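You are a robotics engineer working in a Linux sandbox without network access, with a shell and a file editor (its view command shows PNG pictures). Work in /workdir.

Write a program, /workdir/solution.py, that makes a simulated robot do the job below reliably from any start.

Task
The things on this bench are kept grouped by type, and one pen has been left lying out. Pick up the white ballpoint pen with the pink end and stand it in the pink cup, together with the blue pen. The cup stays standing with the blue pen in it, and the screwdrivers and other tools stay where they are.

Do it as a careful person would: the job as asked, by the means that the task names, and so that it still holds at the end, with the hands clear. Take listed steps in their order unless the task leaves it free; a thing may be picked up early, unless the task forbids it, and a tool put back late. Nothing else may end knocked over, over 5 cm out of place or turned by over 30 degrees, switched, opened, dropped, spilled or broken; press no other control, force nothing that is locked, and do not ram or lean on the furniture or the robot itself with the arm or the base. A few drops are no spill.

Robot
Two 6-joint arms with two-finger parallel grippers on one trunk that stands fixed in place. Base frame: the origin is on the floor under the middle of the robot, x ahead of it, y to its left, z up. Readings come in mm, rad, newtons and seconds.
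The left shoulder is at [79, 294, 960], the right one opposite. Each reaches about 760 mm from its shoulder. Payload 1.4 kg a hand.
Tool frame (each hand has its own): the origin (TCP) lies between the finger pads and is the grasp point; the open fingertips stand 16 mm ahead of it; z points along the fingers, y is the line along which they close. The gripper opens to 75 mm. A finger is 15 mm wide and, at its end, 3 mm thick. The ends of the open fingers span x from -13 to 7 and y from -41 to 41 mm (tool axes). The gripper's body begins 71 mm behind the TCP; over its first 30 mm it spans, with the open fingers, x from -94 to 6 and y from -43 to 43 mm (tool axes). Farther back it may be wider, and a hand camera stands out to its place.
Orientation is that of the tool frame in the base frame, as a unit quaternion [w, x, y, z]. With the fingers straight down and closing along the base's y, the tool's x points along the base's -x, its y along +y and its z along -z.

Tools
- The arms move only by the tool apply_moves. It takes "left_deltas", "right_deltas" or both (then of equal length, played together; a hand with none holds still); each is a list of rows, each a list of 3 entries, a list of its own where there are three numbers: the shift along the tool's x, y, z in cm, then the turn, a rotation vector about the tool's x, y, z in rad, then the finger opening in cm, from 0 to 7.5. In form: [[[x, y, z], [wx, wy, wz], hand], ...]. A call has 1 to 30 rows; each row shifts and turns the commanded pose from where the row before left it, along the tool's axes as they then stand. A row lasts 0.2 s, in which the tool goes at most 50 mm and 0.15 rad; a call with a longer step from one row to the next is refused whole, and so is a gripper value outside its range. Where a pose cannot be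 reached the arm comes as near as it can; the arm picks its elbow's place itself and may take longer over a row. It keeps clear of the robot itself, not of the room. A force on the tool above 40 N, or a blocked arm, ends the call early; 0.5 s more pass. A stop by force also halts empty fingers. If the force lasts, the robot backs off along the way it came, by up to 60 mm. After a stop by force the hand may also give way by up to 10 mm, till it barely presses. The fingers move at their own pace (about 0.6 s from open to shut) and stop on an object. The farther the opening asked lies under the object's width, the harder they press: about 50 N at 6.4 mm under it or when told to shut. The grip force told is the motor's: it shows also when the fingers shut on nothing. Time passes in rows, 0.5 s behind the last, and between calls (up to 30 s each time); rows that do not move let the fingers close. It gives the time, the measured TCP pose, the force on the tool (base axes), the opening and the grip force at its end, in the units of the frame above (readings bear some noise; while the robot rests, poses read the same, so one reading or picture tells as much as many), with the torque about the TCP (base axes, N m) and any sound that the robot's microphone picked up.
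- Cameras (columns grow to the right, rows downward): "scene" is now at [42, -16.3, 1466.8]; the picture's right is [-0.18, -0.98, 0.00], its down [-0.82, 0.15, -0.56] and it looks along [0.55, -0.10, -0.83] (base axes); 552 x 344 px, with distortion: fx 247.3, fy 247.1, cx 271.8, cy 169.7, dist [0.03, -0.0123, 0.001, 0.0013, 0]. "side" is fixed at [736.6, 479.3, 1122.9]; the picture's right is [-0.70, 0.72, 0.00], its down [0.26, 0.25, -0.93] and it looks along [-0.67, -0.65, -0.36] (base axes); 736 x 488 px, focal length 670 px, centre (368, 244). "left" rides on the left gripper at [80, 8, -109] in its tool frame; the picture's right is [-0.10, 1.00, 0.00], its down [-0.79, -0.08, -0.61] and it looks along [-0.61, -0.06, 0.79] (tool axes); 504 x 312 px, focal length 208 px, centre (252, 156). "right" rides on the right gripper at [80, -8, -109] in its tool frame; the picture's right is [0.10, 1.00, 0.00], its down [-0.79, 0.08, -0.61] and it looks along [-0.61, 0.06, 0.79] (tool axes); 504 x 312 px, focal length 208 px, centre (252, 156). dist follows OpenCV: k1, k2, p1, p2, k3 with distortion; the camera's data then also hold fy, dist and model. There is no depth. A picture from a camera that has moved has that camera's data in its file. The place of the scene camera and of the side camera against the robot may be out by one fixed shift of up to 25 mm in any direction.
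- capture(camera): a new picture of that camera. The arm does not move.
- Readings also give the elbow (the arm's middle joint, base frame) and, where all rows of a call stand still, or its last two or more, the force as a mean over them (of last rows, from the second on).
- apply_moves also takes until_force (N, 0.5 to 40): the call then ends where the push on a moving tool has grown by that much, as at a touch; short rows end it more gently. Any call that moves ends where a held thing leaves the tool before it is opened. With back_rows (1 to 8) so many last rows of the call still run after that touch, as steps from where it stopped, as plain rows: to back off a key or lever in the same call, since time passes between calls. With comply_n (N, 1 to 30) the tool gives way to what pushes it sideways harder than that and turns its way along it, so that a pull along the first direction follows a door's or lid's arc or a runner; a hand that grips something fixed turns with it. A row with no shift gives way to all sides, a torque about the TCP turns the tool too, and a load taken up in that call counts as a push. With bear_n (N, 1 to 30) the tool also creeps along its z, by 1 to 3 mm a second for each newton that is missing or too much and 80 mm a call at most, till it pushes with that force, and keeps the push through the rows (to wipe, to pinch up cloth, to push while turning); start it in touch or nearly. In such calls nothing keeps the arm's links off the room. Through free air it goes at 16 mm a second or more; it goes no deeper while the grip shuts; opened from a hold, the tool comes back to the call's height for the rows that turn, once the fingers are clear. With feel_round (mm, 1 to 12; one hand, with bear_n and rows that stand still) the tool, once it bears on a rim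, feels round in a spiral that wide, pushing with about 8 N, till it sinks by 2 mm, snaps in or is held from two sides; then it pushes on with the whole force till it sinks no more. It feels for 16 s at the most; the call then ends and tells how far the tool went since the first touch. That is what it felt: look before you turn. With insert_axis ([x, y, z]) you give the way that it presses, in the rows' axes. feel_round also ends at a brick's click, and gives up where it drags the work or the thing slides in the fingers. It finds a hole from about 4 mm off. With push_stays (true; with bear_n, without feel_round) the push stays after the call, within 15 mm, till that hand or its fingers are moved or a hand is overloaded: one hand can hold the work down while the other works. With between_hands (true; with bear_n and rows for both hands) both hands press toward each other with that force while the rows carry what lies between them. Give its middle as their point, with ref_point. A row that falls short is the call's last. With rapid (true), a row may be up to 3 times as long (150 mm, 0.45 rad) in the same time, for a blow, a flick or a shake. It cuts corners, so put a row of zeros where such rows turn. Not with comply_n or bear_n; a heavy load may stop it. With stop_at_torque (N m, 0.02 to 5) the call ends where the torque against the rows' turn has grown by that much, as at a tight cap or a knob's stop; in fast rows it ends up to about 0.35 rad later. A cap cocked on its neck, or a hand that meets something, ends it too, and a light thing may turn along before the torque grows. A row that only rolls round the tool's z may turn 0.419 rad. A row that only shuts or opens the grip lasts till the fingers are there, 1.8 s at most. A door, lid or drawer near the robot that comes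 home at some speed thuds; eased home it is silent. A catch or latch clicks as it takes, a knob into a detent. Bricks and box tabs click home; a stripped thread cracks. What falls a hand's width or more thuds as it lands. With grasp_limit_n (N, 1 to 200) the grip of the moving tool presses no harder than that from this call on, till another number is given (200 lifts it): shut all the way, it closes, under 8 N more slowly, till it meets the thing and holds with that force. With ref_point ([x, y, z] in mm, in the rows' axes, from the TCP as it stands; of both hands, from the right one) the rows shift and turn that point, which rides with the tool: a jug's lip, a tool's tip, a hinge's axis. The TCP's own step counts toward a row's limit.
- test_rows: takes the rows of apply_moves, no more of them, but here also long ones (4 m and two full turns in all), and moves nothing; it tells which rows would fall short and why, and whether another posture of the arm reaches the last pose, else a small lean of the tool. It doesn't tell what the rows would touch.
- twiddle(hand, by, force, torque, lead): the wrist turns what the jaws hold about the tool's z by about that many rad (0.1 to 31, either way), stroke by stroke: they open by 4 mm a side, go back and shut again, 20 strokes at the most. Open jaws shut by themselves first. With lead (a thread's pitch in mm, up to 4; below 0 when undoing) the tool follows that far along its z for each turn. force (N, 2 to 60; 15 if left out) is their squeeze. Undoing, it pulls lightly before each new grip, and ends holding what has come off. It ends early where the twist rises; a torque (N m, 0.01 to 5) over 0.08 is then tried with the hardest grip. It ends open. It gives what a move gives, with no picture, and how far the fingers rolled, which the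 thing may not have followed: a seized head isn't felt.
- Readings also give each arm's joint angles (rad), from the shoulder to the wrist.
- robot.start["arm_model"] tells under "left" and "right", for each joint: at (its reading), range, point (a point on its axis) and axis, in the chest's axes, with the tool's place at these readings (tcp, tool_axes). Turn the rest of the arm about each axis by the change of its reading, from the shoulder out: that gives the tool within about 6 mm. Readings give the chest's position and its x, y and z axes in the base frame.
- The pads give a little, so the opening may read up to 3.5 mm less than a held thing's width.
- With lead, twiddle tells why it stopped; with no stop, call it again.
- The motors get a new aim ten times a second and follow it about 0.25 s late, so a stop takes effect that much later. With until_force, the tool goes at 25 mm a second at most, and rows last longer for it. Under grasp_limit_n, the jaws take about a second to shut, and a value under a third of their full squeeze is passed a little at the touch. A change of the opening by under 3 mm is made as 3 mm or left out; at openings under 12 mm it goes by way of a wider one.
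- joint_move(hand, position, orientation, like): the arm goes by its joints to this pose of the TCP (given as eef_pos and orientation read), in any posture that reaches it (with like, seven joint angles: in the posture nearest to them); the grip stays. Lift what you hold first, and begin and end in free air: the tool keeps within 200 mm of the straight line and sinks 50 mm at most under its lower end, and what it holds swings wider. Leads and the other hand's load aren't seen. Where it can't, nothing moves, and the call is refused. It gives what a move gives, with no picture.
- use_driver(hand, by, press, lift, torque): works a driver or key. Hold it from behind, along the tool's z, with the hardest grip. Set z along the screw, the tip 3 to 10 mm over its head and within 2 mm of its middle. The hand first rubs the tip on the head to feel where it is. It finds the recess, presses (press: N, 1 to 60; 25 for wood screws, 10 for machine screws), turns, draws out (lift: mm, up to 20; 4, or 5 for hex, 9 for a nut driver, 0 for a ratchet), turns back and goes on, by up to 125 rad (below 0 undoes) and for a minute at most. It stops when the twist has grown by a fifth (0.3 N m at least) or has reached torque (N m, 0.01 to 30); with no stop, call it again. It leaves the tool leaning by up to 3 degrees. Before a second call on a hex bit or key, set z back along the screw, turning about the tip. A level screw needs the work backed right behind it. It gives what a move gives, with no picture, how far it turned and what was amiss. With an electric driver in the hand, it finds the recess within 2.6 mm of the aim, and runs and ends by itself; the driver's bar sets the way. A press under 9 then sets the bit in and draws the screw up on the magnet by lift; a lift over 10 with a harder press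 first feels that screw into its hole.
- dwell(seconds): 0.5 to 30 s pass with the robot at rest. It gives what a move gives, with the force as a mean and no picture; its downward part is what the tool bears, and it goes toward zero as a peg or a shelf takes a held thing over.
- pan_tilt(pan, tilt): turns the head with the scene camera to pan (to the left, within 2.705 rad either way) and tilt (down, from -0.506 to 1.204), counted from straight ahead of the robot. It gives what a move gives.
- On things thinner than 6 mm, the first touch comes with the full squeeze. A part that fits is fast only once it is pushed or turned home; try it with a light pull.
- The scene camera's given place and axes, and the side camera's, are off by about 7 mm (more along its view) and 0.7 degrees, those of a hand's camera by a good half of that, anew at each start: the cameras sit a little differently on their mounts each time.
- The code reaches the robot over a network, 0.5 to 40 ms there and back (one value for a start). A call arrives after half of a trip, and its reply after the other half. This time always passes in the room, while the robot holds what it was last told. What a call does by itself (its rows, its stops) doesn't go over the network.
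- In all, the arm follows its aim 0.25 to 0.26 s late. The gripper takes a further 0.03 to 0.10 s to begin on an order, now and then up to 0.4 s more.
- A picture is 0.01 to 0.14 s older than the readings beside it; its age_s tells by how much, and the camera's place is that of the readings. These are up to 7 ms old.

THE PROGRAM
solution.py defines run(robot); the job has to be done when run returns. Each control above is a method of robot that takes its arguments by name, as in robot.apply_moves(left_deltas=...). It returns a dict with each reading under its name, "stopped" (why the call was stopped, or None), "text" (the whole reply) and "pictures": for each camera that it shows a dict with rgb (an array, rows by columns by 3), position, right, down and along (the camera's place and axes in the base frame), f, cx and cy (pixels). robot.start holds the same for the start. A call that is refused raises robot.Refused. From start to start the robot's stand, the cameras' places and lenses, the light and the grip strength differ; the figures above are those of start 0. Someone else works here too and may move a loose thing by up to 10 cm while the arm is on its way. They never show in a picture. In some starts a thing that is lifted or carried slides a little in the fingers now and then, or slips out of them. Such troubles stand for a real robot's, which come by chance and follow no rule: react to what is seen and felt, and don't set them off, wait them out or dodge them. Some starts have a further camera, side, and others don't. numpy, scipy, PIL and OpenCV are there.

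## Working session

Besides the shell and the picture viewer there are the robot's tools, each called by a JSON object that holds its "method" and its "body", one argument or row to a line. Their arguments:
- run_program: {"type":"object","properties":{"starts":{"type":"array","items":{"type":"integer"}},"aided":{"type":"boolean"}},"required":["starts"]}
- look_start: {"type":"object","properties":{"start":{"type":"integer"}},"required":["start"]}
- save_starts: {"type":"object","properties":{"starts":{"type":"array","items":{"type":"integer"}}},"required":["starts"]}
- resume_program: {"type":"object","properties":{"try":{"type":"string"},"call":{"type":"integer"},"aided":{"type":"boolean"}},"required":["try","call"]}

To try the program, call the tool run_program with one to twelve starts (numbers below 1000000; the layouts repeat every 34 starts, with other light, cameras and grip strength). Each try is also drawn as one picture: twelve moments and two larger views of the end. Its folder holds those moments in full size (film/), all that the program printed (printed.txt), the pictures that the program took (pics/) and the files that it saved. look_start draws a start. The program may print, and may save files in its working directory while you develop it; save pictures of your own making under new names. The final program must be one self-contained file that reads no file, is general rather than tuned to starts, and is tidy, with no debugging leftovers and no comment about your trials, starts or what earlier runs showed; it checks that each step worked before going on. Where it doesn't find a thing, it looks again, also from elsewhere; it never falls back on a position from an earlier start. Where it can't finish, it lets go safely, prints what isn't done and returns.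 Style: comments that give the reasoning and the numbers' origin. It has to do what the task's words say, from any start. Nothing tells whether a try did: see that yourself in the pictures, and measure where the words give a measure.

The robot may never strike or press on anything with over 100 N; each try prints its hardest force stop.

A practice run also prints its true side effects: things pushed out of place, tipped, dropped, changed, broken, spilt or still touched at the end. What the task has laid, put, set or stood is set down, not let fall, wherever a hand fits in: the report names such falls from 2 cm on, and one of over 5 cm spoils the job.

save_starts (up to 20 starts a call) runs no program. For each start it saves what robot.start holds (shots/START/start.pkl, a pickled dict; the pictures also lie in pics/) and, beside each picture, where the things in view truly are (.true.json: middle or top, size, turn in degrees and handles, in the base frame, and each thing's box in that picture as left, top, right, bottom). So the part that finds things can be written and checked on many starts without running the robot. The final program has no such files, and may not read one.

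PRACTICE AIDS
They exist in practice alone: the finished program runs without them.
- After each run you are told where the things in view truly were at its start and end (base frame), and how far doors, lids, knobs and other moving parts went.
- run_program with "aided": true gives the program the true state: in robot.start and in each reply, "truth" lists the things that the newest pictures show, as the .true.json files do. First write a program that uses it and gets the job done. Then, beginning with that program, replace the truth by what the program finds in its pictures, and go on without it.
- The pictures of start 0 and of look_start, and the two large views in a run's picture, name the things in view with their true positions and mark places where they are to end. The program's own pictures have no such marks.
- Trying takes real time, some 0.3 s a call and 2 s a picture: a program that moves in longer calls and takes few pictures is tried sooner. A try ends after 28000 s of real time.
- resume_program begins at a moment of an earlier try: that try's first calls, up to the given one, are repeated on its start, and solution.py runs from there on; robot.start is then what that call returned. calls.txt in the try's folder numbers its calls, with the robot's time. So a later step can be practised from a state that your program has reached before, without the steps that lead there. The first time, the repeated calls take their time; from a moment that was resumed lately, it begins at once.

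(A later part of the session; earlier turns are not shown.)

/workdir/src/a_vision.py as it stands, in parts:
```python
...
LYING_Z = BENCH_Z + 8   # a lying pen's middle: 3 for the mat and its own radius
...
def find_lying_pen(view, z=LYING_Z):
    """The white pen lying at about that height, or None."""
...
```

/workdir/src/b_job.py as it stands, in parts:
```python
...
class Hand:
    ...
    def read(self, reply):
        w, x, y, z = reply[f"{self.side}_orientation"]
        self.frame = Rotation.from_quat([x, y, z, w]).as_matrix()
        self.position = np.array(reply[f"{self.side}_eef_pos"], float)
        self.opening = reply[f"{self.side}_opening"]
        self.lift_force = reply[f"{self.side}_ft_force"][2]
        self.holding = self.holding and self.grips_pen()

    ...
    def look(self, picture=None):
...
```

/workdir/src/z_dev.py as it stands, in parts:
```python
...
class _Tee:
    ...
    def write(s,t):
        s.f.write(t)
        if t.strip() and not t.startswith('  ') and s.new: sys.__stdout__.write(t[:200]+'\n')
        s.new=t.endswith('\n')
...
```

```bash
cd /workdir && ls && wc -l src/*.py solution.py && cat src/a_vision.py
```

```text
cupviews.pkl
dev.py
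endpics.py
kin.py
mk.sh
mks.py
mont.py
pics
pnp.py
raw.py
runs
shots
show.py
solution.py
src
src_v1
start0
summ.py
t1.py
t10.py
t11.py
t12.py
t13.py
t14.py
t15.py
t16.py
t17.py
t18.py
t19.py
t2.py
t20.py
t21.py
t22.py
t23.py
t24.py
t25.py
t3.py
t4.py
t5.py
t6.py
t7.py
t8.py
t9.py
tl.sh
tr.py
v
   507 src/a_vision.py
   485 src/b_job.py
    45 src/y_scen.py
    70 src/z_dev.py
   982 solution.py
  2089 total
"""Stand the white ballpoint pen in the pink cup, beside the blue pen.

A lying pen can only be picked crosswise, and a hand that holds it so cannot stand it upright without
sweeping its body through the things on the bench. So one hand picks it up and offers its pink end; the
other takes that end lengthwise and lowers the pen, tip first, into the cup from above.

The hands truly lie centimetres from their readings, but each hand's camera errs with its hand. Every fine
move is therefore aimed by the camera of the hand that makes it, and checked there before the next one.
Lengths are mm and angles degrees, unless a comment says otherwise.
"""
from collections import namedtuple

import cv2
import numpy as np
from scipy.spatial.transform import Rotation

# Measured sizes of the bench and the things. Their places are always taken from the pictures.
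BENCH_Z = 760.0
PEN_LENGTH = 140.0
PEN_RADIUS = 4.6        # of the white barrel
PINK_RADIUS = 4.9
PINK_LENGTH = 33.8      # the clip runs on to 60
BARREL_END = 127.0      # from the pink end to where the tip's cone begins
LYING_Z = BENCH_Z + 8   # a lying pen's middle: 3 for the mat and its own radius
CUP_HEIGHT = 60.0
CUP_DEPTH = 56.0
RIM_RADIUS = 25.8       # outside
MOUTH_RADIUS = 22.6     # inside
FOOT_RADIUS = 19.9
CAP_HEIGHT = 115.0      # the standing pen's pink part above the cup's floor: 123 upright, 110 leaning

UP = np.array([0.0, 0.0, 1.0])
SHOULDER = np.array([79.0, 294.0, 960.0])       # the left one; the right one mirrors it

Pen = namedtuple("Pen", "end axis")     # middle of the pink end; unit vector from there to the tip
Cup = namedtuple("Cup", "rim axis")     # middle of the rim; unit vector out of the mouth
Edge = namedtuple("Edge", "points inside tone")     # a curve; a point on its inner side; the tone that is higher there


def unit(v):
    return v / (np.linalg.norm(v, axis=-1, keepdims=True) + 1e-12)


def turn(axis, degrees):
    return Rotation.from_rotvec(unit(np.asarray(axis, float)) * np.radians(degrees)).as_matrix()


def heading(degrees):
    return turn(UP, degrees)[:, 0]


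def within_work_area(point):
    """Ahead of the trunk and within the 510 mm, on the level, that a downward hand reaches from its shoulder."""
    return point[0] > 170 and np.hypot(point[0] - SHOULDER[0], abs(point[1]) - SHOULDER[1]) < 510


# ---------------------------------------------------------------- pictures

class View:
    """One picture with its camera, white-balanced on the bench top.

    The head camera's slight distortion is left out: it only tells a hand where to begin looking.
    """

    # The step in each tone that counts as a clear edge, with the bench's white as 1.
    CLEAR_STEP = {"magenta": 0.07, "rose": 0.04, "white": 0.10, "dark": 0.10}

    def __init__(self, picture, cast=None):
        u, _, vt = np.linalg.svd(np.column_stack([picture[k] for k in ("right", "down", "along")]))
        self.axes = u @ vt      # the given axes are rounded; this squares them up
        self.origin = np.array(picture["position"], float)
        self.focal = picture["f"]
        self.centre = np.array([picture["cx"], picture["cy"]]) - 0.5    # pixel middles are whole
        rgb = cv2.GaussianBlur(picture["rgb"].astype(np.float32), (0, 0), 0.6)      # against the grain
        self.height, self.width = rgb.shape[:2]
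        # The white bench fills the brightest fifth of any picture taken here; the top 4 % may be glints.
        # A camera keeps its colour cast, so one that is known from a view of the whole bench can be given.
        darkest = rgb.min(axis=2)
        low, high = np.percentile(darkest, [82, 96])
        white = np.median(rgb[(darkest >= low) & (darkest <= high)], axis=0)
        self.cast = white / white.mean() if cast is None else cast
        r, g, b = cv2.split((rgb / (self.cast * white.mean())).astype(np.float32))
        # Tones are linear in the colours, so blur does not shift their edges.
        self.tones = {"magenta": (r + b) / 2 - g, "rose": r - g, "white": r,
                      "dark": -(r + g + b) / 3, "green": g}
        # Colour ratios do not change with shade; 0.04 keeps grain in black parts out of them.
        self.redness = np.log((r + 0.04) / (g + 0.04))
        self.blueness = np.log((b + 0.04) / (g + 0.04))
        # The pen's end has about as much blue as red; red wire on a blue ground is darker in green.
        self.pink = ((self.redness > 0.3) & (self.blueness > 0.22) & (np.abs(self.redness - self.blueness) < 0.45)
                     & (self.tones["magenta"] > 0.04)).astype(np.float32)

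    def pixel(self, points):
        p = (points - self.origin) @ self.axes
        return self.centre + self.focal * p[..., :2] / np.maximum(p[..., 2:], 1.0)

    def ray(self, pixel):
        return unit(self.axes @ np.append((pixel - self.centre) / self.focal, 1.0))

    def on_level(self, pixel, z):
        ray = self.ray(pixel)
        return self.origin + ray * (z - self.origin[2]) / min(ray[2], -0.05)

    def shows(self, pixels):
        return np.all((pixels > 2) & (pixels < [self.width - 3, self.height - 3]), axis=-1)

    @staticmethod
    def sample(image, pixels):
        grid = pixels.astype(np.float32).reshape(len(pixels), -1, 2)
        values = cv2.remap(image, grid, None, cv2.INTER_LINEAR, borderMode=cv2.BORDER_REPLICATE)
        return values.reshape(pixels.shape[:-1])

    def trace(self, edge):
        """Pixels of a model's edge and their outward normals."""
        pixels = self.pixel(edge.points)
        normals = unit(np.gradient(pixels, axis=0)[:, ::-1] * [1, -1])
        outward = np.sum(normals * (pixels - self.pixel(edge.inside)))
        return pixels, normals * np.sign(outward)

    def find_edge(self, pixels, normals, tone, reach):
        """How far out along each normal the tone drops (pixels, up to reach), and how clearly (0 to 1)."""
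        offsets = np.arange(-reach - 1, reach + 1.01, 0.25)
        profile = self.sample(self.tones[tone], pixels[:, None] + offsets[:, None] * normals[:, None])
        drop = profile[:, :-8] - profile[:, 8:]      # over 2 px
        if tone == "white":                         # the barrel may be darker than the bench
            drop = np.maximum(drop, -0.7 * drop)
        offsets = offsets[4:-4]
        best = np.argmax(drop * np.exp(-0.5 * (offsets / (1.5 * reach)) ** 2), axis=1)      # nearer edges first
        peak = drop[np.arange(len(drop)), best]
        near = np.abs(offsets - offsets[best, None]) <= 1.5
        top = np.maximum(drop - 0.7 * peak[:, None], 0) * near + 1e-9 * near    # its centroid is finer than a pixel
        clarity = np.clip(peak / self.CLEAR_STEP[tone] - 0.25, 0, 1)
        return top @ offsets / top.sum(axis=1), clarity * self.shows(pixels)

    def agreement(self, edges, reach=1.5):
        """For each tone, the share of the model's edges that the picture confirms."""
        found = {}
        for edge in edges:
            shift, clarity = self.find_edge(*self.trace(edge), edge.tone, reach + 1)
            found.setdefault(edge.tone, []).append(clarity * (np.abs(shift) < reach))
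        return {tone: np.concatenate(parts).mean() for tone, parts in found.items()}

    def fit(self, outline, spread, reaches=(6, 4, 3, 2, 2)):
        """Parameters x that lay outline(x) on the picture's edges; x is expected within 0 +- spread."""
        tones = sorted({edge.tone for edge in outline(np.zeros(len(spread)))})
        # Blur and shading move all edges of one tone alike, by a third of a pixel or so.
        # One more parameter a tone takes that up, or it would pass for a change of distance.
        spread = np.append(spread, [0.8 if tone in ("magenta", "white") else 0.3 for tone in tones])
        count = len(spread) - len(tones)
        x = np.zeros(len(spread))
        for reach in reaches:
            edges = outline(x[:count])
            traces = [self.trace(edge) for edge in edges]
            finds = [self.find_edge(*t, edge.tone, reach) for t, edge in zip(traces, edges)]
            pixels, normals = (np.concatenate(part) for part in zip(*traces))
            shift, clarity = (np.concatenate(part) for part in zip(*finds))
            slopes = np.zeros((len(pixels), len(x)))
            for i in range(count):
                nudged = x[:count] + 0.01 * spread[i] * np.eye(count)[i]
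                moved = self.pixel(np.concatenate([edge.points for edge in outline(nudged)]))
                slopes[:, i] = np.sum((moved - pixels) * normals, axis=1) / (0.01 * spread[i])
            which = np.concatenate([[tones.index(edge.tone)] * len(edge.points) for edge in edges])
            slopes[np.arange(len(pixels)), count + which] = 1
            target = shift + slopes[:, :count] @ x[:count]
            # Least squares that sheds outliers by degrees; a clear edge point is good to 0.7 px.
            for scale in (reach / 2, reach / 3, reach / 4):
                weight = clarity / (1 + ((slopes @ x - target) / scale) ** 2) / 0.7 ** 2
                normal = slopes.T @ (weight[:, None] * slopes) + np.diag(spread ** -2.0)
                x = np.linalg.solve(normal, slopes.T @ (weight * target))
        return x[:count]

    def patches(self, mask, min_area):
        """Pixels of the six largest connected patches of the mask; the rest are specks."""
        count, labels, stats, _ = cv2.connectedComponentsWithStats(mask.astype(np.uint8))
        order = 1 + np.argsort(-stats[1:count, cv2.CC_STAT_AREA])
        return [np.argwhere(labels == i)[:, ::-1].astype(float)
                for i in order[:6] if stats[i, cv2.CC_STAT_AREA] >= min_area]


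# ---------------------------------------------------------------- the pen

def pen_outline(pen, eye, shown=BARREL_END):
    """The pen's edges as seen from eye, from its pink end as far as shown."""
    toward = eye - pen.end
    front = unit(toward - pen.axis * (toward @ pen.axis))
    side = np.cross(pen.axis, front)

    def at(length):
        return pen.end + pen.axis * length

    def arc(length, radius, facing):
        angle = np.linspace(-0.9, 0.9, 7)[:, None]
        return at(length) + radius * (facing * np.cos(angle) * front + np.sin(angle) * side)

    # Where the flat end faces the camera, its far half makes the outline.
    end_facing = -1 if toward @ pen.axis < 0 else 1
    edges = [Edge(arc(0, PINK_RADIUS, end_facing), at(PINK_LENGTH), "magenta"),
             Edge(arc(PINK_LENGTH, PINK_RADIUS, 1), at(0), "magenta")]
    if shown == BARREL_END:
        edges.append(Edge(arc(BARREL_END, PEN_RADIUS, 1), at(PINK_LENGTH), "white"))
    for sign in (-1, 1):
        edges.append(Edge(np.linspace(at(3), at(PINK_LENGTH - 3), 10) + sign * PINK_RADIUS * side,
                          at(PINK_LENGTH / 2), "magenta"))
        edges.append(Edge(np.linspace(at(PINK_LENGTH + 4), at(shown - 4), 20) + sign * PEN_RADIUS * side,
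                          at(PEN_LENGTH / 2), "white"))
    return edges


def fit_pen(view, guess, shift_spread, turn_spread, pivot=PEN_LENGTH / 2, shown=BARREL_END):
    """Refine a guess. It is off by about the spreads (base axes), at the point pivot mm from the pink end."""
    anchor = guess.end + guess.axis * pivot

    def posed(x):
        axis = Rotation.from_rotvec(x[3:], degrees=True).apply(guess.axis)
        return Pen(anchor + x[:3] - axis * pivot, axis)

    return posed(view.fit(lambda x: pen_outline(posed(x), view.origin, shown),
                          np.append(shift_spread, turn_spread)))


def pen_score(view, pen, reach=1.5, shown=BARREL_END):
    """0 to 1: the outline is there, and what it holds is pink at one end and white along the rest."""
    found = view.agreement(pen_outline(pen, view.origin, shown), reach)
    cap = view.pixel(pen.end + np.linspace(3, PINK_LENGTH - 6, 8)[:, None] * pen.axis)
    barrel = view.pixel(pen.end + np.linspace(PINK_LENGTH + 5, shown - 5, 20)[:, None] * pen.axis)
    pink = view.sample(view.pink, cap)
    white = (view.sample(view.tones["white"], barrel) > 0.12) & (np.abs(view.sample(view.redness, barrel)) < 0.25)
    # The barrel's edges count less, as they fade on the white bench; glints and the clip spoil a few samples.
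    return found["magenta"] * (0.3 + 0.7 * found["white"]) * min(1, pink.mean() / 0.8) * min(1, white.mean() / 0.7)


def find_lying_pen(view, z=LYING_Z):
    """The white pen lying at about that height, or None."""
    best, best_score = None, 0.45       # a pen in plain view scores over 0.8
    for patch in view.patches(view.pink > 0, 8):
        middle = view.on_level(patch.mean(axis=0), z)
        guesses = [Pen(middle - heading(a) * PINK_LENGTH / 2, heading(a)) for a in range(0, 360, 4)]
        guesses.sort(key=lambda guess: -pen_score(view, guess, reach=3))
        for guess in guesses[:3]:
            # The spreads are those of the camera's own pose, and for the bearing two steps of the search.
            pen = fit_pen(view, guess, [15, 15, 10], [3, 3, 8])
            score = pen_score(view, pen)
            if score > best_score and within_work_area(pen.end + pen.axis * PEN_LENGTH / 2):
                best, best_score = pen, score
    return best


def along_pen(view, ends, axes, lengths, offsets):
    """Pixels on the near side of many pens at once: [pen, length from the pink end, offset to the side]."""
    ends, axes = (np.reshape(v, (-1, 1, 1, 3)) for v in (ends, axes))
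    side = unit(np.cross(axes, view.origin - ends))
    front = np.cross(side, axes) * PEN_RADIUS * 0.85
    return view.pixel(ends + front + axes * np.reshape(lengths, (-1, 1, 1)) + side * np.reshape(offsets, (-1, 1)))


def pink_part_scores(view, ends, axes, first=2):
    """Up to 1 for pens that are pink from first to PINK_LENGTH, and neither beyond nor beside it.

    Goes by the colour alone, so it holds in the deep shade of a hand, where edges fade.
    """
    def pink(start, stop, offsets):
        return view.sample(view.pink, along_pen(view, ends, axes, np.linspace(start, stop, 12), offsets))

    on, beside = (pink(first, PINK_LENGTH, offsets).mean(axis=(1, 2)) for offsets in ([-3, 0, 3], [-8, 8]))
    # The clip runs on along the barrel. It is 4 mm wide, so only pink on both of two lines 5 mm apart counts.
    beyond = pink(PINK_LENGTH, 2 * PINK_LENGTH - first, [-2.5, 2.5]).min(axis=2).mean(axis=1)
    return on - (beside + beyond) / 2


def find_offered_pen(view, expected, frame):
    """The pen in the other hand, or None; frame is the looking hand's.

    One picture does not tell its distance, so that is kept as expected. It may have swivelled about x.
    """
    middle = expected.end + expected.axis * PINK_LENGTH / 2
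    places = [view.origin + view.ray(patch.mean(axis=0)) * np.linalg.norm(middle - view.origin)
              for patch in view.patches(view.pink > 0, 40)]
    axes = [turn(frame[:, 0], a) @ expected.axis for a in range(-30, 31, 3)]
    # The clip, if it shows, draws the patch's middle up to 3 mm aside and up to 15 mm down the pen.
    # Two hands' readings disagree by less than 70 mm; a patch farther off is something else.
    pens = [Pen(place + frame[:, 1] * aside - axis * back, axis)
            for place in places if np.linalg.norm(place - middle) < 70
            for axis in axes for aside in range(-3, 4) for back in np.arange(10, 32, 1.5)]
    if not pens:
        return None
    scores = pink_part_scores(view, *zip(*pens))
    # Several guesses fit about as well; their mean is steadier than the best of them.
    end, axis = np.mean([pen for pen, score in zip(pens, scores) if score > scores.max() - 0.03], axis=0)
    return Pen(end, unit(axis)) if scores.max() > 0.5 else None


def find_slide(view, pen):
    """How much farther along the held pen its pink part ends than supposed, or None."""
    slides = np.arange(-25, 30, 0.5)        # any farther, and it would have left the pads
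    scores = pink_part_scores(view, pen.end + slides[:, None] * pen.axis, pen.axis, first=PINK_LENGTH - 9)
    if scores.max() < 0.4:
        return None
    rough = slides[scores > scores.max() - 0.03].mean()
    # Where the pink fades out shifts with the light; the step in brightness there does not.
    lengths = PINK_LENGTH + rough + np.arange(-8, 8.1, 0.25)
    profiles = view.sample(view.tones["green"], along_pen(view, pen.end, pen.axis, lengths, np.arange(-3, 4)))[0]
    rise = (profiles[12:] - profiles[:-12]).mean(axis=1)        # over 3 mm
    return np.average(lengths[6:-6], weights=np.maximum(rise - 0.6 * rise.max(), 0) + 1e-9) - PINK_LENGTH


def find_held_pen(view, supposed):
    """The pen that the looking hand holds lengthwise, or None if its end does not show against the blue mat.

    It lies in the plane between the pads, which the camera sees nearly edge-on, so the picture gives just
    two bearings: where the pink part ends and where the barrel ends. The first point is kept on the supposed
    line, as it is next to the pads; the second is the barrel's length away from it.
    """
    collar = supposed.end + supposed.axis * PINK_LENGTH
    across = np.cross(supposed.axis, collar - view.origin)
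    # It swivels freely between the pads, and sits a little askew if its clip is pinched.
    axes = unit(np.array([turn(across, swivel) @ supposed.axis + unit(across) * askew
                          for swivel in np.arange(-25, 25.1, 0.5) for askew in np.arange(-0.06, 0.061, 0.01)]))
    ends = collar - axes * PINK_LENGTH
    blue = view.blueness - view.redness

    def blueness(start, stop, offsets):
        pixels = along_pen(view, ends, axes, np.linspace(start, stop, 12), offsets)
        return view.sample(blue, pixels).mean(axis=(1, 2))

    # The barrel takes on some of the mat's blue, so only the contrast counts. The mat has to show on both
    # sides as well, or the edge of something that lies on it would pass for the barrel's end.
    end = BARREL_END + 3        # the cone's foot is still white
    barrel = blueness(end - 20, end, [-2, 0, 2])
    beyond = blueness(end, end + 20, [-2, 0, 2]) - barrel
    beside = np.minimum(blueness(end - 12, end, [-8, -6]), blueness(end - 12, end, [6, 8])) - barrel
    best = np.argmax(beyond + 0.3 * beside)
    return Pen(ends[best], axes[best]) if min(beyond[best], beside[best]) > 0.3 else None      # 0.8 when clear


# ---------------------------------------------------------------- the cup

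def cup_outline(cup, eye):
    """The cup's edges as seen from eye: far rim, foot, near lip and both flanks."""
    toward = eye - cup.rim
    front = unit(toward - cup.axis * (toward @ cup.axis))
    side = np.cross(cup.axis, front)
    # The tapered wall faces the camera within +-half of its bearing.
    taper = (RIM_RADIUS - FOOT_RADIUS) / CUP_HEIGHT
    half = np.arccos(np.clip((RIM_RADIUS + taper * toward @ cup.axis) / (toward @ front + 1e-6), -1, 0.99))

    def circle(radius, depth, first, last, count):
        angle = np.linspace(first, last, count)[:, None]
        return cup.rim - cup.axis * depth + radius * (np.cos(angle) * front + np.sin(angle) * side)

    middle = cup.rim - cup.axis * CUP_HEIGHT / 2
    top = circle(RIM_RADIUS, 0, half, 2 * np.pi - half, 30)
    foot = circle(FOOT_RADIUS, CUP_HEIGHT - 2, -half, half, 12)
    # The inside is grey, so the near lip makes an edge as well.
    lip = circle(MOUTH_RADIUS, 0, -half, half, 12)
    return [Edge(top, cup.rim, "rose"), Edge(foot, middle, "rose"), Edge(lip, foot[6], "rose"),
            Edge(np.linspace(top[0], foot[-1], 12)[1:-1], middle, "rose"),
            Edge(np.linspace(top[-1], foot[0], 12)[1:-1], middle, "rose")]


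def fit_cup(view, guess):
    """Refine a guess. The cup is upright, but the camera's pose errs, so it may seem to lean."""
    def posed(x):
        return Cup(guess.rim + x[:3], Rotation.from_rotvec([*x[3:], 0], degrees=True).apply(guess.axis))

    return posed(view.fit(lambda x: cup_outline(posed(x), view.origin), np.array([15, 15, 10, 3, 3.0])))


def find_cup(view, last_seen=None):
    """The pink cup, or None."""
    # It is less blue than the pen's end, and bluer than wood, brass and tape.
    rose = ((view.redness > 0.17) & (view.redness < 0.8) & (view.blueness > -0.08) & (view.blueness < 0.3)
            & (view.tones["rose"] > 0.04)).astype(np.float32)

    def score(cup, reach=1.5):
        edges = cup_outline(cup, view.origin)
        wall = view.pixel(np.linspace(edges[2].points, edges[1].points, 6)[1:-1])
        return view.agreement(edges, reach)["rose"] * min(1, view.sample(rose, wall).mean() / 0.6)

    cups = [fit_cup(view, last_seen)] if last_seen else []
    for patch in view.patches(rose, 40):
        middle = view.on_level((patch.min(axis=0) + patch.max(axis=0)) / 2, BENCH_Z + CUP_HEIGHT * 0.6)
        if within_work_area(middle):
            # The patch may be any part of the wall, so the cup's axis is sought within its radius.
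            guesses = [Cup(middle + [dx, dy, CUP_HEIGHT * 0.4], UP)
                       for dx in range(-18, 19, 6) for dy in range(-18, 19, 6)]
            cups.append(fit_cup(view, max(guesses, key=lambda cup: score(cup, 3))))
    # Half of the outline has to show; pens and fingers may hide the rest.
    return max((cup for cup in cups if score(cup) > 0.5), key=score, default=None)


def find_blue_pen(view, cup):
    """The level direction in which the blue pen leans out of the cup, and how clearly it shows, 0 to 1."""
    # Its cap is greener than the mat, and bluer than the packet of wipes beside the cup.
    teal = ((view.redness < -0.5) & (view.blueness > 0.03) & (view.blueness < 0.45)).astype(np.float32)

    def score(lean, tilt):
        # The pen rests on the rim; its cap, 11 mm thick, reaches 50 mm beyond it.
        axis = turn(np.cross(UP, lean), tilt) @ cup.axis
        cap = cup.rim + lean * (MOUTH_RADIUS - 6) + np.linspace(0, 46, 12)[:, None] * axis
        side = unit(np.cross(axis, cap[6] - view.origin))
        on, left, right = (view.sample(teal, view.pixel(cap + side * aside)) for aside in (0, -9, 9))
        return np.mean(on * view.shows(view.pixel(cap))) - max(left.mean(), right.mean())

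    leans = np.array([heading(bearing) for bearing in range(0, 360, 6)])
    # The cup lets it lean by 27 degrees at the most.
    scores = np.array([max(score(lean, tilt) for tilt in (15, 21, 27)) for lean in leans])
    return unit(leans[scores > scores.max() - 0.05].mean(axis=0)), scores.max()


def find_standing_pen(view, cup):
    """The white pen standing in the cup, or None."""
    floor = cup.rim - cup.axis * CUP_DEPTH
    best, best_score = None, 0.3        # less than for a lying pen: the blue one may hide some of it
    for patch in view.patches(view.pink > 0, 20):
        cap = view.on_level(patch.mean(axis=0), floor[2] + CAP_HEIGHT)
        for foot in [floor] + [floor + 12 * heading(a) for a in range(0, 360, 45)]:
            axis = unit(foot - cap)
            # Its upper 70 mm stand above the rim.
            pen = fit_pen(view, Pen(cap - axis * PINK_LENGTH / 2, axis), [5, 5, 5], [3, 3, 3],
                          pivot=PINK_LENGTH / 2, shown=70)
            at_rim = pen.end + pen.axis * ((cup.rim - pen.end) @ cup.axis) / (pen.axis @ cup.axis)
            score = pen_score(view, pen, shown=70)
            if np.linalg.norm(at_rim - cup.rim) < RIM_RADIUS and score > best_score:
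                best, best_score = pen, score
    return best


def in_line_with_cup(view, pen, cup):
    """Whether a pen that seems to lie may really stand in the cup, its pink part being seen above the mouth."""
    cap = view.on_level(view.pixel(pen.end + pen.axis * PINK_LENGTH / 2), cup.rim[2] - CUP_DEPTH + CAP_HEIGHT)
    # Leaning takes it up to 45 mm off the cup's axis; two cameras may disagree by some 35 more.
    return np.linalg.norm((cap - cup.rim)[:2]) < 80


# ---------------------------------------------------------------- the fingers

def finger_thickness(back):
    """A finger's thickness (tool y) that far behind the TCP, as measured on its silhouette."""
    return np.interp(back, np.arange(-15, 46, 10), [2.2, 4.3, 6.0, 8.1, 12.5, 16.6, 20.8])


def finger_far_edge(back):
    """Tool x of the wedge-shaped pad's edge on the side away from the camera; the near edge lies at x = 5."""
    return np.interp(back, np.arange(-15, 26, 10), [-3.0, -13.0, -21.2, -27.3, -33.6])


def finger_outline(position, frame, opening):
    """Both fingers as their own camera sees them."""
    outer, inner = np.linspace(-14, 44, 24), np.linspace(-15, 24, 20)
    edges = []
    for sign in (-1, 1):
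        curves = [np.column_stack([np.full(24, 5), opening / 2 + finger_thickness(outer), -outer]),
                  np.column_stack([finger_far_edge(inner), np.full(20, opening / 2), -inner]),
                  np.linspace([4, opening / 2 + 0.6, 15.1], [4, opening / 2 + 1.8, 15.1], 3)]
        inside = position + frame @ [0, sign * (opening / 2 + 3), -20]
        edges += [Edge(position + (curve * [1, sign, 1]) @ frame.T, inside, "dark") for curve in curves]
    return edges


def find_mount_error(view, position, frame, opening):
    """How far the camera sits from its stated place (tool axes), told by where it sees the fingers.

    Also gives how well the worse of the two fingers then fits, 0 to 1.
    """
    edges = finger_outline(position, frame, opening)
    points = np.concatenate([edge.points for edge in edges])
    normals = np.concatenate([view.trace(edge)[1] for edge in edges])
    # The fit's own reach is too short: search three times the stated error of about 4 mm first.
    errors = np.mgrid[-12:12.1, -12:12.1, -15:15.1:3].reshape(3, -1).T
    pixels = view.pixel(points - (errors @ frame.T)[:, None])
    inner, outer = (view.sample(view.tones["dark"], pixels + side * 2 * normals) for side in (-1, 1))
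    # The fingers are near black, so the step across their edge is large against their own brightness.
    steps = np.clip((inner - outer) / (0.05 - inner), -1, 1).mean(axis=1)
    coarse = errors[np.argmax(steps)]

    def outline(x):
        return finger_outline(position - frame @ (coarse + x), frame, opening)

    x = view.fit(outline, np.array([3, 2, 4.0]), reaches=(4, 3, 2))
    return coarse + x, min(view.agreement(finger)["dark"] for finger in (outline(x)[:3], outline(x)[3:]))


def finger_grey(view, position, frame):
    """Where the picture has the colour of the looking hand's own fingers."""
    own = view.pixel(position + np.array([[5, y, z] for y in (-9, 9) for z in range(-44, -23, 4)]) @ frame.T)
    darkness = view.tones["dark"]
    red, blue, dark = (np.median(view.sample(image, own)) for image in (view.redness, view.blueness, darkness))
    # The same hue. A finger that faces the light is up to twice as bright, white things over three times.
    return (np.abs(view.redness - red) < 0.08) & (np.abs(view.blueness - blue) < 0.1) & (darkness > 2.5 * dark)


def find_other_finger(view, grey, grey_before, position, frame, opening):
    """How far the other hand stands off its supposed pose, in its own axes, or None.

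    The nearer of its fingers is seen flat-on, as a grey wedge that was not there before.
    """
    evidence = np.where(grey, ~grey_before, -1.0).astype(np.float32)
    y = np.sign((view.origin - position) @ frame[:, 1]) * (opening / 2 + 1.5)
    x, z = (grid.ravel() for grid in np.mgrid[-36:14:1.5, -12:24:1.5])
    inside = (x < 5) & (z < 15.5) & (x > finger_far_edge(-z))
    points = np.column_stack([x, np.full(len(x), y), z])
    offsets = np.array([[dx, 0, dz] for dx in range(-30, 31) for dz in range(-30, 31)], float)
    pixels = view.pixel(position + (offsets[:, None] + points) @ frame.T)
    seen = view.sample(evidence, pixels) * view.shows(pixels)
    # Grey counts for the wedge and against its surroundings; other colours count against the wedge.
    scores = seen[:, inside].sum(axis=1) - np.maximum(seen[:, ~inside], 0).sum(axis=1)
    return offsets[np.argmax(scores)] if scores.max() > 35 else None    # 35 points: the wedge's first 8 mm
```

```bash
cd /workdir && cat src/b_job.py
```

```text
# ---------------------------------------------------------------- the hands

class Setback(Exception):
    """A step did not work; the job is taken up again from a fresh look."""


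def pointing_down(yaw):
    """Tool frame with the fingers down and the camera looking toward the bearing yaw."""
    return turn(UP, yaw) @ np.diag([-1.0, 1.0, -1.0])


def bearing_of(v):
    return np.degrees(np.arctan2(v[1], v[0]))


class Hand:
    def __init__(self, robot, side):
        self.robot, self.side = robot, side
        self.sign = 1 if side == "left" else -1
        self.other = None
        self.holding = False
        self.cast = None
        self.mount_error, self.mount_fit = np.zeros(3), 0.3     # a fit under 0.3 is no better than none
        self.read(robot.start)
        # One fixed link from tool to camera keeps the readings' noise out of what is seen of a held pen.
        view = View(robot.start["pictures"][side])
        self.eye, self.eye_axes = self.frame.T @ (view.origin - self.position), self.frame.T @ view.axes
        self.aim_opening = min(self.opening, 75.0)      # the reading's noise may pass the gripper's limit

    def read(self, reply):
        w, x, y, z = reply[f"{self.side}_orientation"]
        self.frame = Rotation.from_quat([x, y, z, w]).as_matrix()
        self.position = np.array(reply[f"{self.side}_eef_pos"], float)
        self.opening = reply[f"{self.side}_opening"]
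        self.lift_force = reply[f"{self.side}_ft_force"][2]
        self.holding = self.holding and self.grips_pen()

    def grips_pen(self):
        # The pen is 10 mm thick, 13 over its clip; the pads give by up to 3.5 mm.
        return 6 < self.opening < 15

    def outward(self, point):
        """The level direction from this arm's shoulder to the point."""
        return unit((point - SHOULDER * [1, self.sign, 1]) * [1, 1, 0])

    def to_base(self, pen):
        return Pen(self.position + self.frame @ pen.end, self.frame @ pen.axis)

    def to_tool(self, pen):
        return Pen(self.frame.T @ (pen.end - self.position), self.frame.T @ pen.axis)

    def rows(self, position, frame, step):
        """A straight path in rows of at most step mm and 0.12 rad (0.15 is allowed)."""
        shift = position - self.position
        spin = Rotation.from_matrix(self.frame.T @ frame).as_rotvec()
        count = int(np.clip(np.ceil(max(np.linalg.norm(shift) / step, np.linalg.norm(spin) / 0.12)), 1, 30))
        frames = self.frame @ Rotation.from_rotvec(np.outer(np.arange(count) / count, spin)).as_matrix()
        return [[(f.T @ shift / count / 10).tolist(), (spin / count).tolist(), self.aim_opening / 10] for f in frames]

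    def play(self, rows, **options):
        was_held = self.holding or self.other.holding
        reply = self.robot.apply_moves(**{f"{self.side}_deltas": rows}, **options)
        self.read(reply)
        self.other.read(reply)
        if was_held and not (self.holding or self.other.holding):
            raise Setback("the pen slipped out of the fingers")
        if reply["stopped"]:
            raise Setback(f"the {self.side} arm was stopped: {reply['stopped']}")

    def reaches(self, position, frame):
        reply = self.robot.test_rows(**{f"{self.side}_deltas": self.rows(position, frame, 25)})
        return "fall short" not in reply["text"]

    def shift(self, by, step=15):
        self.play(self.rows(self.position + by, self.frame, step))

    def move(self, position, frame, within=15.0, step=20, tries=4):
        """The soft joints stop short of their command, so what is still missing is commanded again."""
        for _ in range(tries):
            self.play(self.rows(position, frame, step))
            if np.linalg.norm(position - self.position) < within:
                return
        if np.linalg.norm(position - self.position) > within + 10:
            raise Setback(f"the {self.side} arm did not get to its aim")

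    def rise(self, height):
        if self.position[2] < height:
            self.shift(UP * (height - self.position[2]))

    def touch_down(self):
        """Down in 3 mm steps till the hand stalls; the force reading alone is too coarse for so light a touch."""
        heights = [self.position[2]] * 2
        for _ in range(13):
            self.shift(-3 * UP)
            heights.append(self.position[2])
            # Joint friction reads as about 2 N, and can stall the hand for the first 12 mm of command.
            under_way = heights[0] - heights[-1] > 4
            if heights[-3] - heights[-1] < 1.5 and self.lift_force > (3 if under_way else 8):
                return

    def set_opening(self, opening, **options):
        self.aim_opening = opening
        self.play([[[0, 0, 0], [0, 0, 0], opening / 10]] * 2, **options)

    def grip(self):
        self.set_opening(0, grasp_limit_n=25)       # half the full squeeze is ample for a pen
        self.holding = self.grips_pen()
        if not self.holding:
            raise Setback(f"the {self.side} fingers shut to {self.opening} mm, not on the pen")

    def release(self):
        self.holding = False
        self.set_opening(OPEN)

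    def park(self):
        """To its own side, high up, where its camera overlooks the near part of the bench."""
        place = np.array([270, self.sign * 210, 1005.0])
        if np.linalg.norm(place - self.position) > 25:
            self.rise(CLEAR_Z + (PEN_LENGTH - 30 if self.holding else 0))
            self.move(place, pointing_down(0), step=30)

    def look(self, picture=None):
        view = View(picture or self.robot.capture(camera=self.side)["pictures"][self.side], self.cast)
        self.cast = view.cast
        view.origin, view.axes = self.position + self.frame @ self.eye, self.frame @ self.eye_axes
        if self.opening > OPEN - 5:     # dark things behind the fingers spoil the fit, so the best one is kept
            error, fit = find_mount_error(view, self.position, self.frame, self.opening)
            if fit > self.mount_fit:
                self.mount_error, self.mount_fit = error, fit
        view.origin += self.frame @ self.mount_error
        return view


# ---------------------------------------------------------------- the job

OPEN = 34.0         # 12 mm of play on either side of the pen, yet narrow enough to pass its neighbours
CLEAR_Z = BENCH_Z + 140     # the blue pen stands 108 mm tall; add the fingertips and the readings' error
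PICK_AT = 68.0      # from the pink end: past the clip, at the balance point, the end still in the hand's picture
# The pen in the hand that picked it, in tool axes: its radius short of the fingertips, which touched the bench.
CROSSWISE = Pen(np.array([PICK_AT, 0, 11]), np.array([-1.0, 0, 0]))
# The pen in the hand that takes it over: 27 mm deep between the wedge-shaped pads, along their middle line.
# That slant also tilts the hand outward when the pen hangs upright, which the wrist needs at arm's length.
SLANT = turn([0, 1, 0], 17)
LENGTHWISE = Pen(np.array([-5, 0, 0]) - SLANT[:, 2] * 12, SLANT[:, 2])


class Job:
    def __init__(self, robot):
        self.robot = robot
        self.hands = right, left = Hand(robot, "right"), Hand(robot, "left")
        right.other, left.other = left, right
        self.start_views = [hand.look(robot.start["pictures"][hand.side]) for hand in self.hands]
        self.start_views.append(View(robot.start["pictures"]["scene"]))
        self.cup = None
        self.blue, self.blue_score = None, 0.45     # the blue pen's lean; a corner of the mat can score 0.4
        self.home = None        # the pen where it was first seen: a place known to be free once it is gone
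        self.way = 1            # -1 if the pen is picked with its tip on the camera's side
        self.touch_z = None     # what the picking hand read when it touched down
        self.grip = None        # the pen in the axes of the hand that holds it lengthwise

    # ---- looking

    def lookouts(self):
        """Pictures of the bench, from more and more places."""
        views, self.start_views = self.start_views, []
        yield from views
        for hand in self.hands:
            hand.park()
        for hand in self.hands:
            yield hand.look()
        self.robot.pan_tilt(pan=0.0, tilt=1.1)      # from the head, 1.1 rad down is the bench's near part
        yield View(self.robot.capture(camera="scene")["pictures"]["scene"])
        for x, y, z in ((250, 50, 960), (340, 90, 980), (250, 180, 930)):
            for hand in self.hands:
                if not hand.holding:
                    hand.move(np.array([x, hand.sign * y, z]), pointing_down(0), step=30)
                    view = hand.look()
                    hand.park()
                    yield view

    def see_cup(self, view):
        """Note the cup if the picture shows it, and the blue pen's lean if that shows well or better than so far."""
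        cup = find_cup(view)
        if cup:
            self.cup = cup
            lean, score = find_blue_pen(view, cup)
            if score > min(self.blue_score, 0.7):
                self.blue, self.blue_score = lean, score
        return cup

    def survey(self):
        """The pen where it lies, or None if it stands in the cup."""
        pen = cup = None
        for view in self.lookouts():
            seen = self.see_cup(view)
            if seen and find_standing_pen(view, seen):
                return None
            lying = None if pen else find_lying_pen(view)
            if lying and not (self.cup and in_line_with_cup(view, lying, self.cup)):
                pen = lying
            cup = cup or seen
            if pen and cup:
                # Tip away from the robot is the way round that either hand can pick.
                self.home = self.home or (pen if pen.axis[0] > 0 else Pen(pen.end + pen.axis * PEN_LENGTH, -pen.axis))
                return pen
        raise Setback(f"the {'cup' if pen else 'white pen'} was not found")

    def locate_cup(self):
        if not any(self.see_cup(view) for view in self.lookouts()):
            raise Setback("the cup was not found")

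    def blue_pen_in_cup(self):
        return any((cup := find_cup(view)) and find_blue_pen(view, cup)[1] > 0.3 for view in self.lookouts())

    # ---- picking up and putting down

    def choose_hand(self, pen):
        """Best is the right hand, camera at the pink end: that leaves the left for the cup on its side."""
        spot = pen.end + pen.axis * PICK_AT
        tops = [self.cup.rim] + ([] if self.blue is None else [self.cup.rim + self.blue * 35])

        def crowded(way):
            # The gripper's body spans x from -94 to 6 and y +-43; the cup and the blue cap need 15 mm beyond.
            frame = pointing_down(bearing_of(pen.axis * way))
            return any(np.all(np.abs((top - spot) @ frame[:, :2] - [-44, 0]) < [65, 58]) for top in tops)

        for self.way in sorted((1, -1), key=crowded):
            # Nearer looks may still turn the aim by some degrees.
            frames = [pointing_down(bearing_of(pen.axis * self.way) + spare) for spare in (-10, 10)]
            # Reach shrinks with height. A hand that only just gets there, low down, is the second choice.
            for height in (CLEAR_Z - LYING_Z, 15):
                for hand in self.hands:
                    if all(hand.reaches(spot + UP * height, frame) for frame in frames):
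                        return hand
        raise Setback("the pen lies out of reach")

    def pick(self, pen):
        for hand in self.hands:
            hand.park()
        hand = self.choose_hand(pen)
        hand.aim_opening = OPEN
        # The hand is truly up to 30 mm from its reading, but its camera errs with it: each nearer look
        # leaves less to trust. It looks from a little behind, or the fingers would hide the pen.
        for height, back in ((120, 45), (60, 35), (35, 30)):
            ahead = unit(pen.axis * [1, 1, 0]) * self.way
            hand.move(pen.end + pen.axis * PICK_AT - ahead * back + UP * height, pointing_down(bearing_of(ahead)), 6)
            before, pen = pen, find_lying_pen(hand.look(), pen.end[2])
            if pen is None or np.linalg.norm(pen.end - before.end) > 60 or pen.axis @ before.axis < 0.9:
                raise Setback("the pen is not where it was")
        # 22 mm above the pen's middle, the fingertips are just above its back.
        hand.move(pen.end + pen.axis * PICK_AT + UP * 22, pointing_down(bearing_of(pen.axis * self.way)), 3)
        hand.touch_down()
        self.touch_z, self.grip = hand.position[2], None
        hand.grip()
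        hand.shift(UP * 40, step=10)
        hand.rise(CLEAR_Z)
        return hand

    def put_down(self, hand):
        """Lay the pen back where it was first seen, tip away from the robot as nearly as the arm can."""
        spot = self.home.end + self.home.axis * PICK_AT
        hand.rise(CLEAR_Z)
        poses = ((np.append((spot - hand.outward(spot) * nearer)[:2], CLEAR_Z),
                  pointing_down(bearing_of(self.home.axis * self.way) + swing))
                 for nearer in (0, 50) for swing in (0, -25, 25, -45, 45))
        spare = hand.outward(spot) * 20     # at the very end of its reach, the arm wanders off its aim
        place, frame = next(((place, frame) for place, frame in poses if hand.reaches(place + spare, frame)),
                            (hand.position, hand.frame))
        hand.move(place, frame)
        hand.move(np.append(place[:2], self.touch_z + 14), frame, 5)
        hand.touch_down()
        hand.release()
        hand.shift(UP * 40, step=10)

    # ---- from hand to hand

    def present(self, giver):
        """Hold the pink end up toward the other arm; gives the pen and the giver's picture of it."""
        # Over the pen's own place, in case it slips, and well to the right of the cup. Turned by 70 and tilted
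        # by 35 degrees, both wrists stay within their range and above the tall tools at the back.
        place = np.array([np.clip(self.home.end[0] + PICK_AT, 295, 350), np.clip(self.cup.rim[1] - 150, -70, 0),
                          BENCH_Z + 130])
        giver.move(place, turn(UP, giver.sign * 70) @ turn([0, 1, 0], 35) @ pointing_down(0), 6)
        view, pen = giver.look(), giver.to_base(CROSSWISE)
        slide = find_slide(view, pen)
        if slide is None:
            raise Setback("the pen's pink end was not seen in the hand")
        self.see_cup(view)
        return Pen(pen.end + pen.axis * slide, pen.axis), view

    def hand_over(self, giver):
        taker = giver.other
        offered, view = self.present(giver)
        grey_before = finger_grey(view, giver.position, giver.frame)
        toward_robot = giver.frame[:, 1] * -np.sign(giver.frame[0, 1])      # the side for the taker's camera
        pen = offered       # from here on: where the taker, by its own readings, has to go for it
        taker.aim_opening = OPEN + 6
        for gap in (85, 35, 0, 0, 0, 0, 0):
            x = unit(toward_robot - pen.axis * (toward_robot @ pen.axis))
            frame = np.column_stack([x, np.cross(pen.axis, x), pen.axis]) @ SLANT.T
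            taker.move(pen.end - pen.axis * gap - frame @ LENGTHWISE.end, frame, 6 if gap else 3)
            view = taker.look()
            pen = find_offered_pen(view, pen, taker.frame)
            if pen is None:
                raise Setback("the offered pen was not seen")
            if gap:
                continue
            # The taker's camera gives the line of sight to the pen. The giver's looks across that line and
            # shows where on it the pen is; if the taker's finger is not in its picture yet, farther on.
            sight = unit(pen.end - view.origin)
            view = giver.look()
            offset = find_other_finger(view, finger_grey(view, giver.position, giver.frame), grey_before,
                                       taker.position + offered.end - pen.end, taker.frame, taker.opening)
            farther = 15 if offset is None else -offset[0] / (sight @ taker.frame[:, 0])
            pen = Pen(pen.end + sight * farther, pen.axis)
            miss = taker.to_tool(pen).end - LENGTHWISE.end
            if offset is not None and np.all(np.abs(miss) < [3.5, 4, 5]):       # a third of what the pads allow
                break
        else:
            raise Setback("the hands could not be lined up")
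        taker.grip()
        self.grip = Pen(LENGTHWISE.end + miss * [1, 0, 1], LENGTHWISE.axis)
        giver.release()
        giver.shift(-50 * giver.frame[:, 2])
        giver.park()

    # ---- into the cup

    def pose_for(self, hand, tip, lean, up=UP):
        """The hand's pose that puts the held pen's tip there, the pen leaning toward the shoulder."""
        outward = hand.outward(tip)
        axis = turn(np.cross(outward, up), lean) @ -up
        frame = pointing_down(bearing_of(outward))
        frame = Rotation.align_vectors([axis], [frame @ self.grip.axis])[0].as_matrix() @ frame
        return tip - frame @ (self.grip.end + self.grip.axis * PEN_LENGTH), frame

    def least_lean(self, hand, tip):
        """Leaning buys reach. 8 degrees settle which way the pen comes to rest; 20 still fit into the cup."""
        spare = hand.outward(tip) * 20 + UP * 10
        return next((lean for lean in (8, 14) if hand.reaches(*self.pose_for(hand, tip + spare, lean))), 20)

    def measure_grip(self, hand):
        """Look at the held pen with the mat behind its tip; on the white bench its end does not show."""
        spot = self.home.end + self.home.axis * 95
        outward, to_cup = hand.outward(spot), (self.cup.rim - spot) * [1, 1, 0]
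        # Low, the mat is hard to miss; but not so low if the cup has been put near.
        height = 45 if np.linalg.norm(to_cup) > 120 else CLEAR_Z - BENCH_Z
        lean = self.least_lean(hand, spot - outward * 30 + UP * height)
        # The camera sees the tip at about 28 degrees to the pen.
        above = (UP - outward * np.tan(np.radians(28 + lean))) * height
        if hand.position[2] > CLEAR_Z + 70:
            hand.move(*self.pose_for(hand, np.append((spot + above)[:2], CLEAR_Z), lean), 25)
        for aside in (20, 40, 0):       # the mat is bare on the cup's side of the pen's place
            hand.move(*self.pose_for(hand, spot + above + unit(to_cup) * aside, lean), 10)
            view, supposed = hand.look(), hand.to_base(self.grip)
            slide = find_slide(view, supposed)
            if slide is None:
                raise Setback("the held pen was not seen")
            slid = Pen(supposed.end + supposed.axis * slide, supposed.axis)
            held = find_held_pen(view, slid)
            self.grip = hand.to_tool(held or slid)
            if held:
                break
        hand.shift(UP * (CLEAR_Z - BENCH_Z - height) * 0.7 - outward * 30)

    def approach_cup(self, hand):
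        """Find the cup with this hand's own camera; gives the offset in it that is free of the blue pen."""
        outward = hand.outward(self.cup.rim)
        # The camera sees nothing behind the tip, so it looks from well before the cup, and past the held pen.
        for before in (85, 140):
            tip = np.append((self.cup.rim - outward * before + np.cross(outward, UP) * hand.sign * 25)[:2], CLEAR_Z - 5)
            hand.move(*self.pose_for(hand, tip, self.least_lean(hand, tip)), 10)
            if self.see_cup(hand.look()):
                break
        else:
            raise Setback("the cup is not where it was")
        if self.blue is None:
            return np.zeros(3)
        # The blue pen crosses the cup from rim to floor. Their two radii, 10 mm, to the nearer side of it.
        side = np.cross(UP, self.blue)
        return side * (-10 if side @ outward > 0 else 10)

    def insert(self, hand):
        aside = self.approach_cup(hand)
        lean = self.least_lean(hand, self.cup.rim + UP * 28)

        def aim_at(height):
            # The pen's line passes the free offset halfway down the cup.
            back = np.tan(np.radians(lean)) * (height + CUP_DEPTH / 2)
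            return self.cup.rim + aside - hand.outward(self.cup.rim) * back + self.cup.axis * height

        hand.move(*self.pose_for(hand, aim_at(70), lean), 10)       # over the blue pen's top
        for height in (28, 8, -15, -38, 1 - CUP_DEPTH):
            for _ in range(3):
                # Inside the cup, fewer corrections: they would only press on whatever is in the way.
                tries = 3 if height > 0 else 2
                hand.move(*self.pose_for(hand, aim_at(height), lean, self.cup.axis), 3, step=6, tries=tries)
                view, pen = hand.look(), hand.to_base(self.grip)
                slide, cup = find_slide(view, pen), find_cup(view, self.cup)
                if cup is None or np.linalg.norm(cup.rim - self.cup.rim) > 25:
                    raise Setback("the cup is not where it was")
                # Above the cup, 2 mm at the pads may be a swivel that is 10 mm at the tip.
                if slide is None or abs(slide) > (2 if height > 0 else 12):
                    raise Setback("the pen slid in the fingers")
                self.cup = cup
                miss = pen.end + pen.axis * PEN_LENGTH - aim_at(height)
                if np.linalg.norm(miss) < (5 if height == 8 else 9):
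                    break
            else:
                raise Setback("the pen could not be guided into the cup")
        hand.release()
        hand.shift(UP * 50, step=10)

    # ---- the whole

    def holder(self):
        return next((hand for hand in self.hands if hand.holding), None)

    def attempt(self):
        """True if the pen is seen to stand in the cup; otherwise one go at getting it there."""
        if self.holder():
            self.locate_cup()
        else:
            pen = self.survey()
            if pen is None:
                return True
            hand = self.pick(pen)
            if self.way < 0:
                self.put_down(hand)
                return False
            self.hand_over(hand)
        self.measure_grip(self.holder())
        self.insert(self.holder())
        return False

    def recover(self):
        """Empty hands back off. A pen that is held crosswise is laid down, to be picked afresh."""
        for hand in self.hands:
            if not hand.holding and (hand.position[2] < CLEAR_Z + 60 or hand.opening < OPEN - 5):
                hand.release()
                hand.shift(-60 * hand.frame[:, 2])
            if not hand.holding:
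                hand.park()
        if self.holder() and self.grip is None:
            self.put_down(self.holder())
        elif self.holder():
            self.holder().rise(CLEAR_Z + PEN_LENGTH - 30)

    def let_go(self):
        """Leave the pen on the bench and clear the hands."""
        self.recover()
        hand = self.holder()
        if hand:
            # With its tip on the mat and leaning well over, it has only a short way to topple.
            spot = self.home.end + self.home.axis * BARREL_END
            for height in (CLEAR_Z - BENCH_Z, 10):
                hand.move(*self.pose_for(hand, spot + UP * height, 30), 10)
            hand.touch_down()
            hand.release()
        for hand in self.hands:
            hand.park()


def run(robot):
    job = Job(robot)
    trouble = None
    for _ in range(10):     # a plain job takes two rounds: one to do it and one to see it done
        try:
            if trouble:
                job.recover()
            trouble = None
            if job.attempt():
                print("Done: the white pen stands in the cup" +
                      (" with the blue pen." if job.blue_pen_in_cup() else ", but the blue pen was not seen in it."))
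                return
        except (Setback, robot.Refused) as setback:
            trouble = str(setback)
            print(f"Setback: {trouble}.")
    try:
        job.let_go()
    except (Setback, robot.Refused) as setback:
        print(f"Setback while letting go: {setback}.")
    print("Not done: the white pen was not seen to stand in the cup.")
```

```bash
cd /workdir && cp solution.py solution_22of22.bak && python3 - <<'E'
p='src/a_vision.py'
s=open(p).read()
old='''def find_lying_pen(view, z=LYING_Z):
    """The white pen lying at about that height, or None."""
    best, best_score = None, 0.45       # a pen in plain view scores over 0.8
'''
new='''def find_lying_pen(view, z=LYING_Z, least=0.75):
    """The white pen lying at about that height, or None.

    In plain view it scores over 0.85; red wire beside a strip of bare bench can come to 0.7.
    """
    best, best_score = None, least
'''
assert old in s
open(p,'w').write(s.replace(old,new))
p='src/b_job.py'
s=open(p).read()
old='''            before, pen = pen, find_lying_pen(hand.look(), pen.end[2])
'''
new='''            # The fingers hide and shade some of it; a lower score will do, as the place has to agree as well.
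            before, pen = pen, find_lying_pen(hand.look(), pen.end[2], least=0.45)
'''
assert old in s
open(p,'w').write(s.replace(old,new))
E
cat src/a_vision.py src/b_job.py > solution.py; python3 -c "import solution"; awk 'length>120' solution.py; grep -n -i -E "trial|start [0-9]|debug|todo|truth|open\(" solution.py; python3 -m pyflakes solution.py 2>&1 | head; wc -l solution.py; cat endpics.py; ls shots | head -50
```

```text
python3.13: No module named pyflakes
996 solution.py
import sys,glob,json,cv2,numpy as np
sys.path.insert(0,'src')
from a_vision import *
ims=[]
for d in sorted(glob.glob(f'runs/{int(sys.argv[1]):03d}_*')):
    f=sorted(glob.glob(d+'/pics/*_right.png'))[-1]; im=cv2.imread(f)
    hsv=im.astype(int); m=((hsv[...,2]-hsv[...,1]>50)&(hsv[...,0]-hsv[...,1]>35)&(abs(hsv[...,0]-hsv[...,2])<60))
    ys,xs=np.nonzero(m); cx,cy=(int(np.median(xs)),int(np.median(ys))) if len(xs) else (400,150)
    x0=int(np.clip(cx-110,0,504-170)); y0=int(np.clip(cy-75,0,312-130))
    c=cv2.resize(im[y0:y0+130,x0:x0+170],(340,260),interpolation=cv2.INTER_CUBIC); cv2.putText(c,d[14:],(4,18),0,.6,(0,255,255),2); ims.append(c)
while len(ims)%4: ims.append(ims[0]*0)
cv2.imwrite('v/a.png',np.vstack([np.hstack(ims[i:i+4]) for i in range(0,len(ims),4)]))
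0
1
10
11
12
13
14
15
16
17
18
19
2
20
21
22
23
24
25
26
27
28
29
3
30
31
32
33
34
35
36
37
38
39
4
5
6
7
8
9
```

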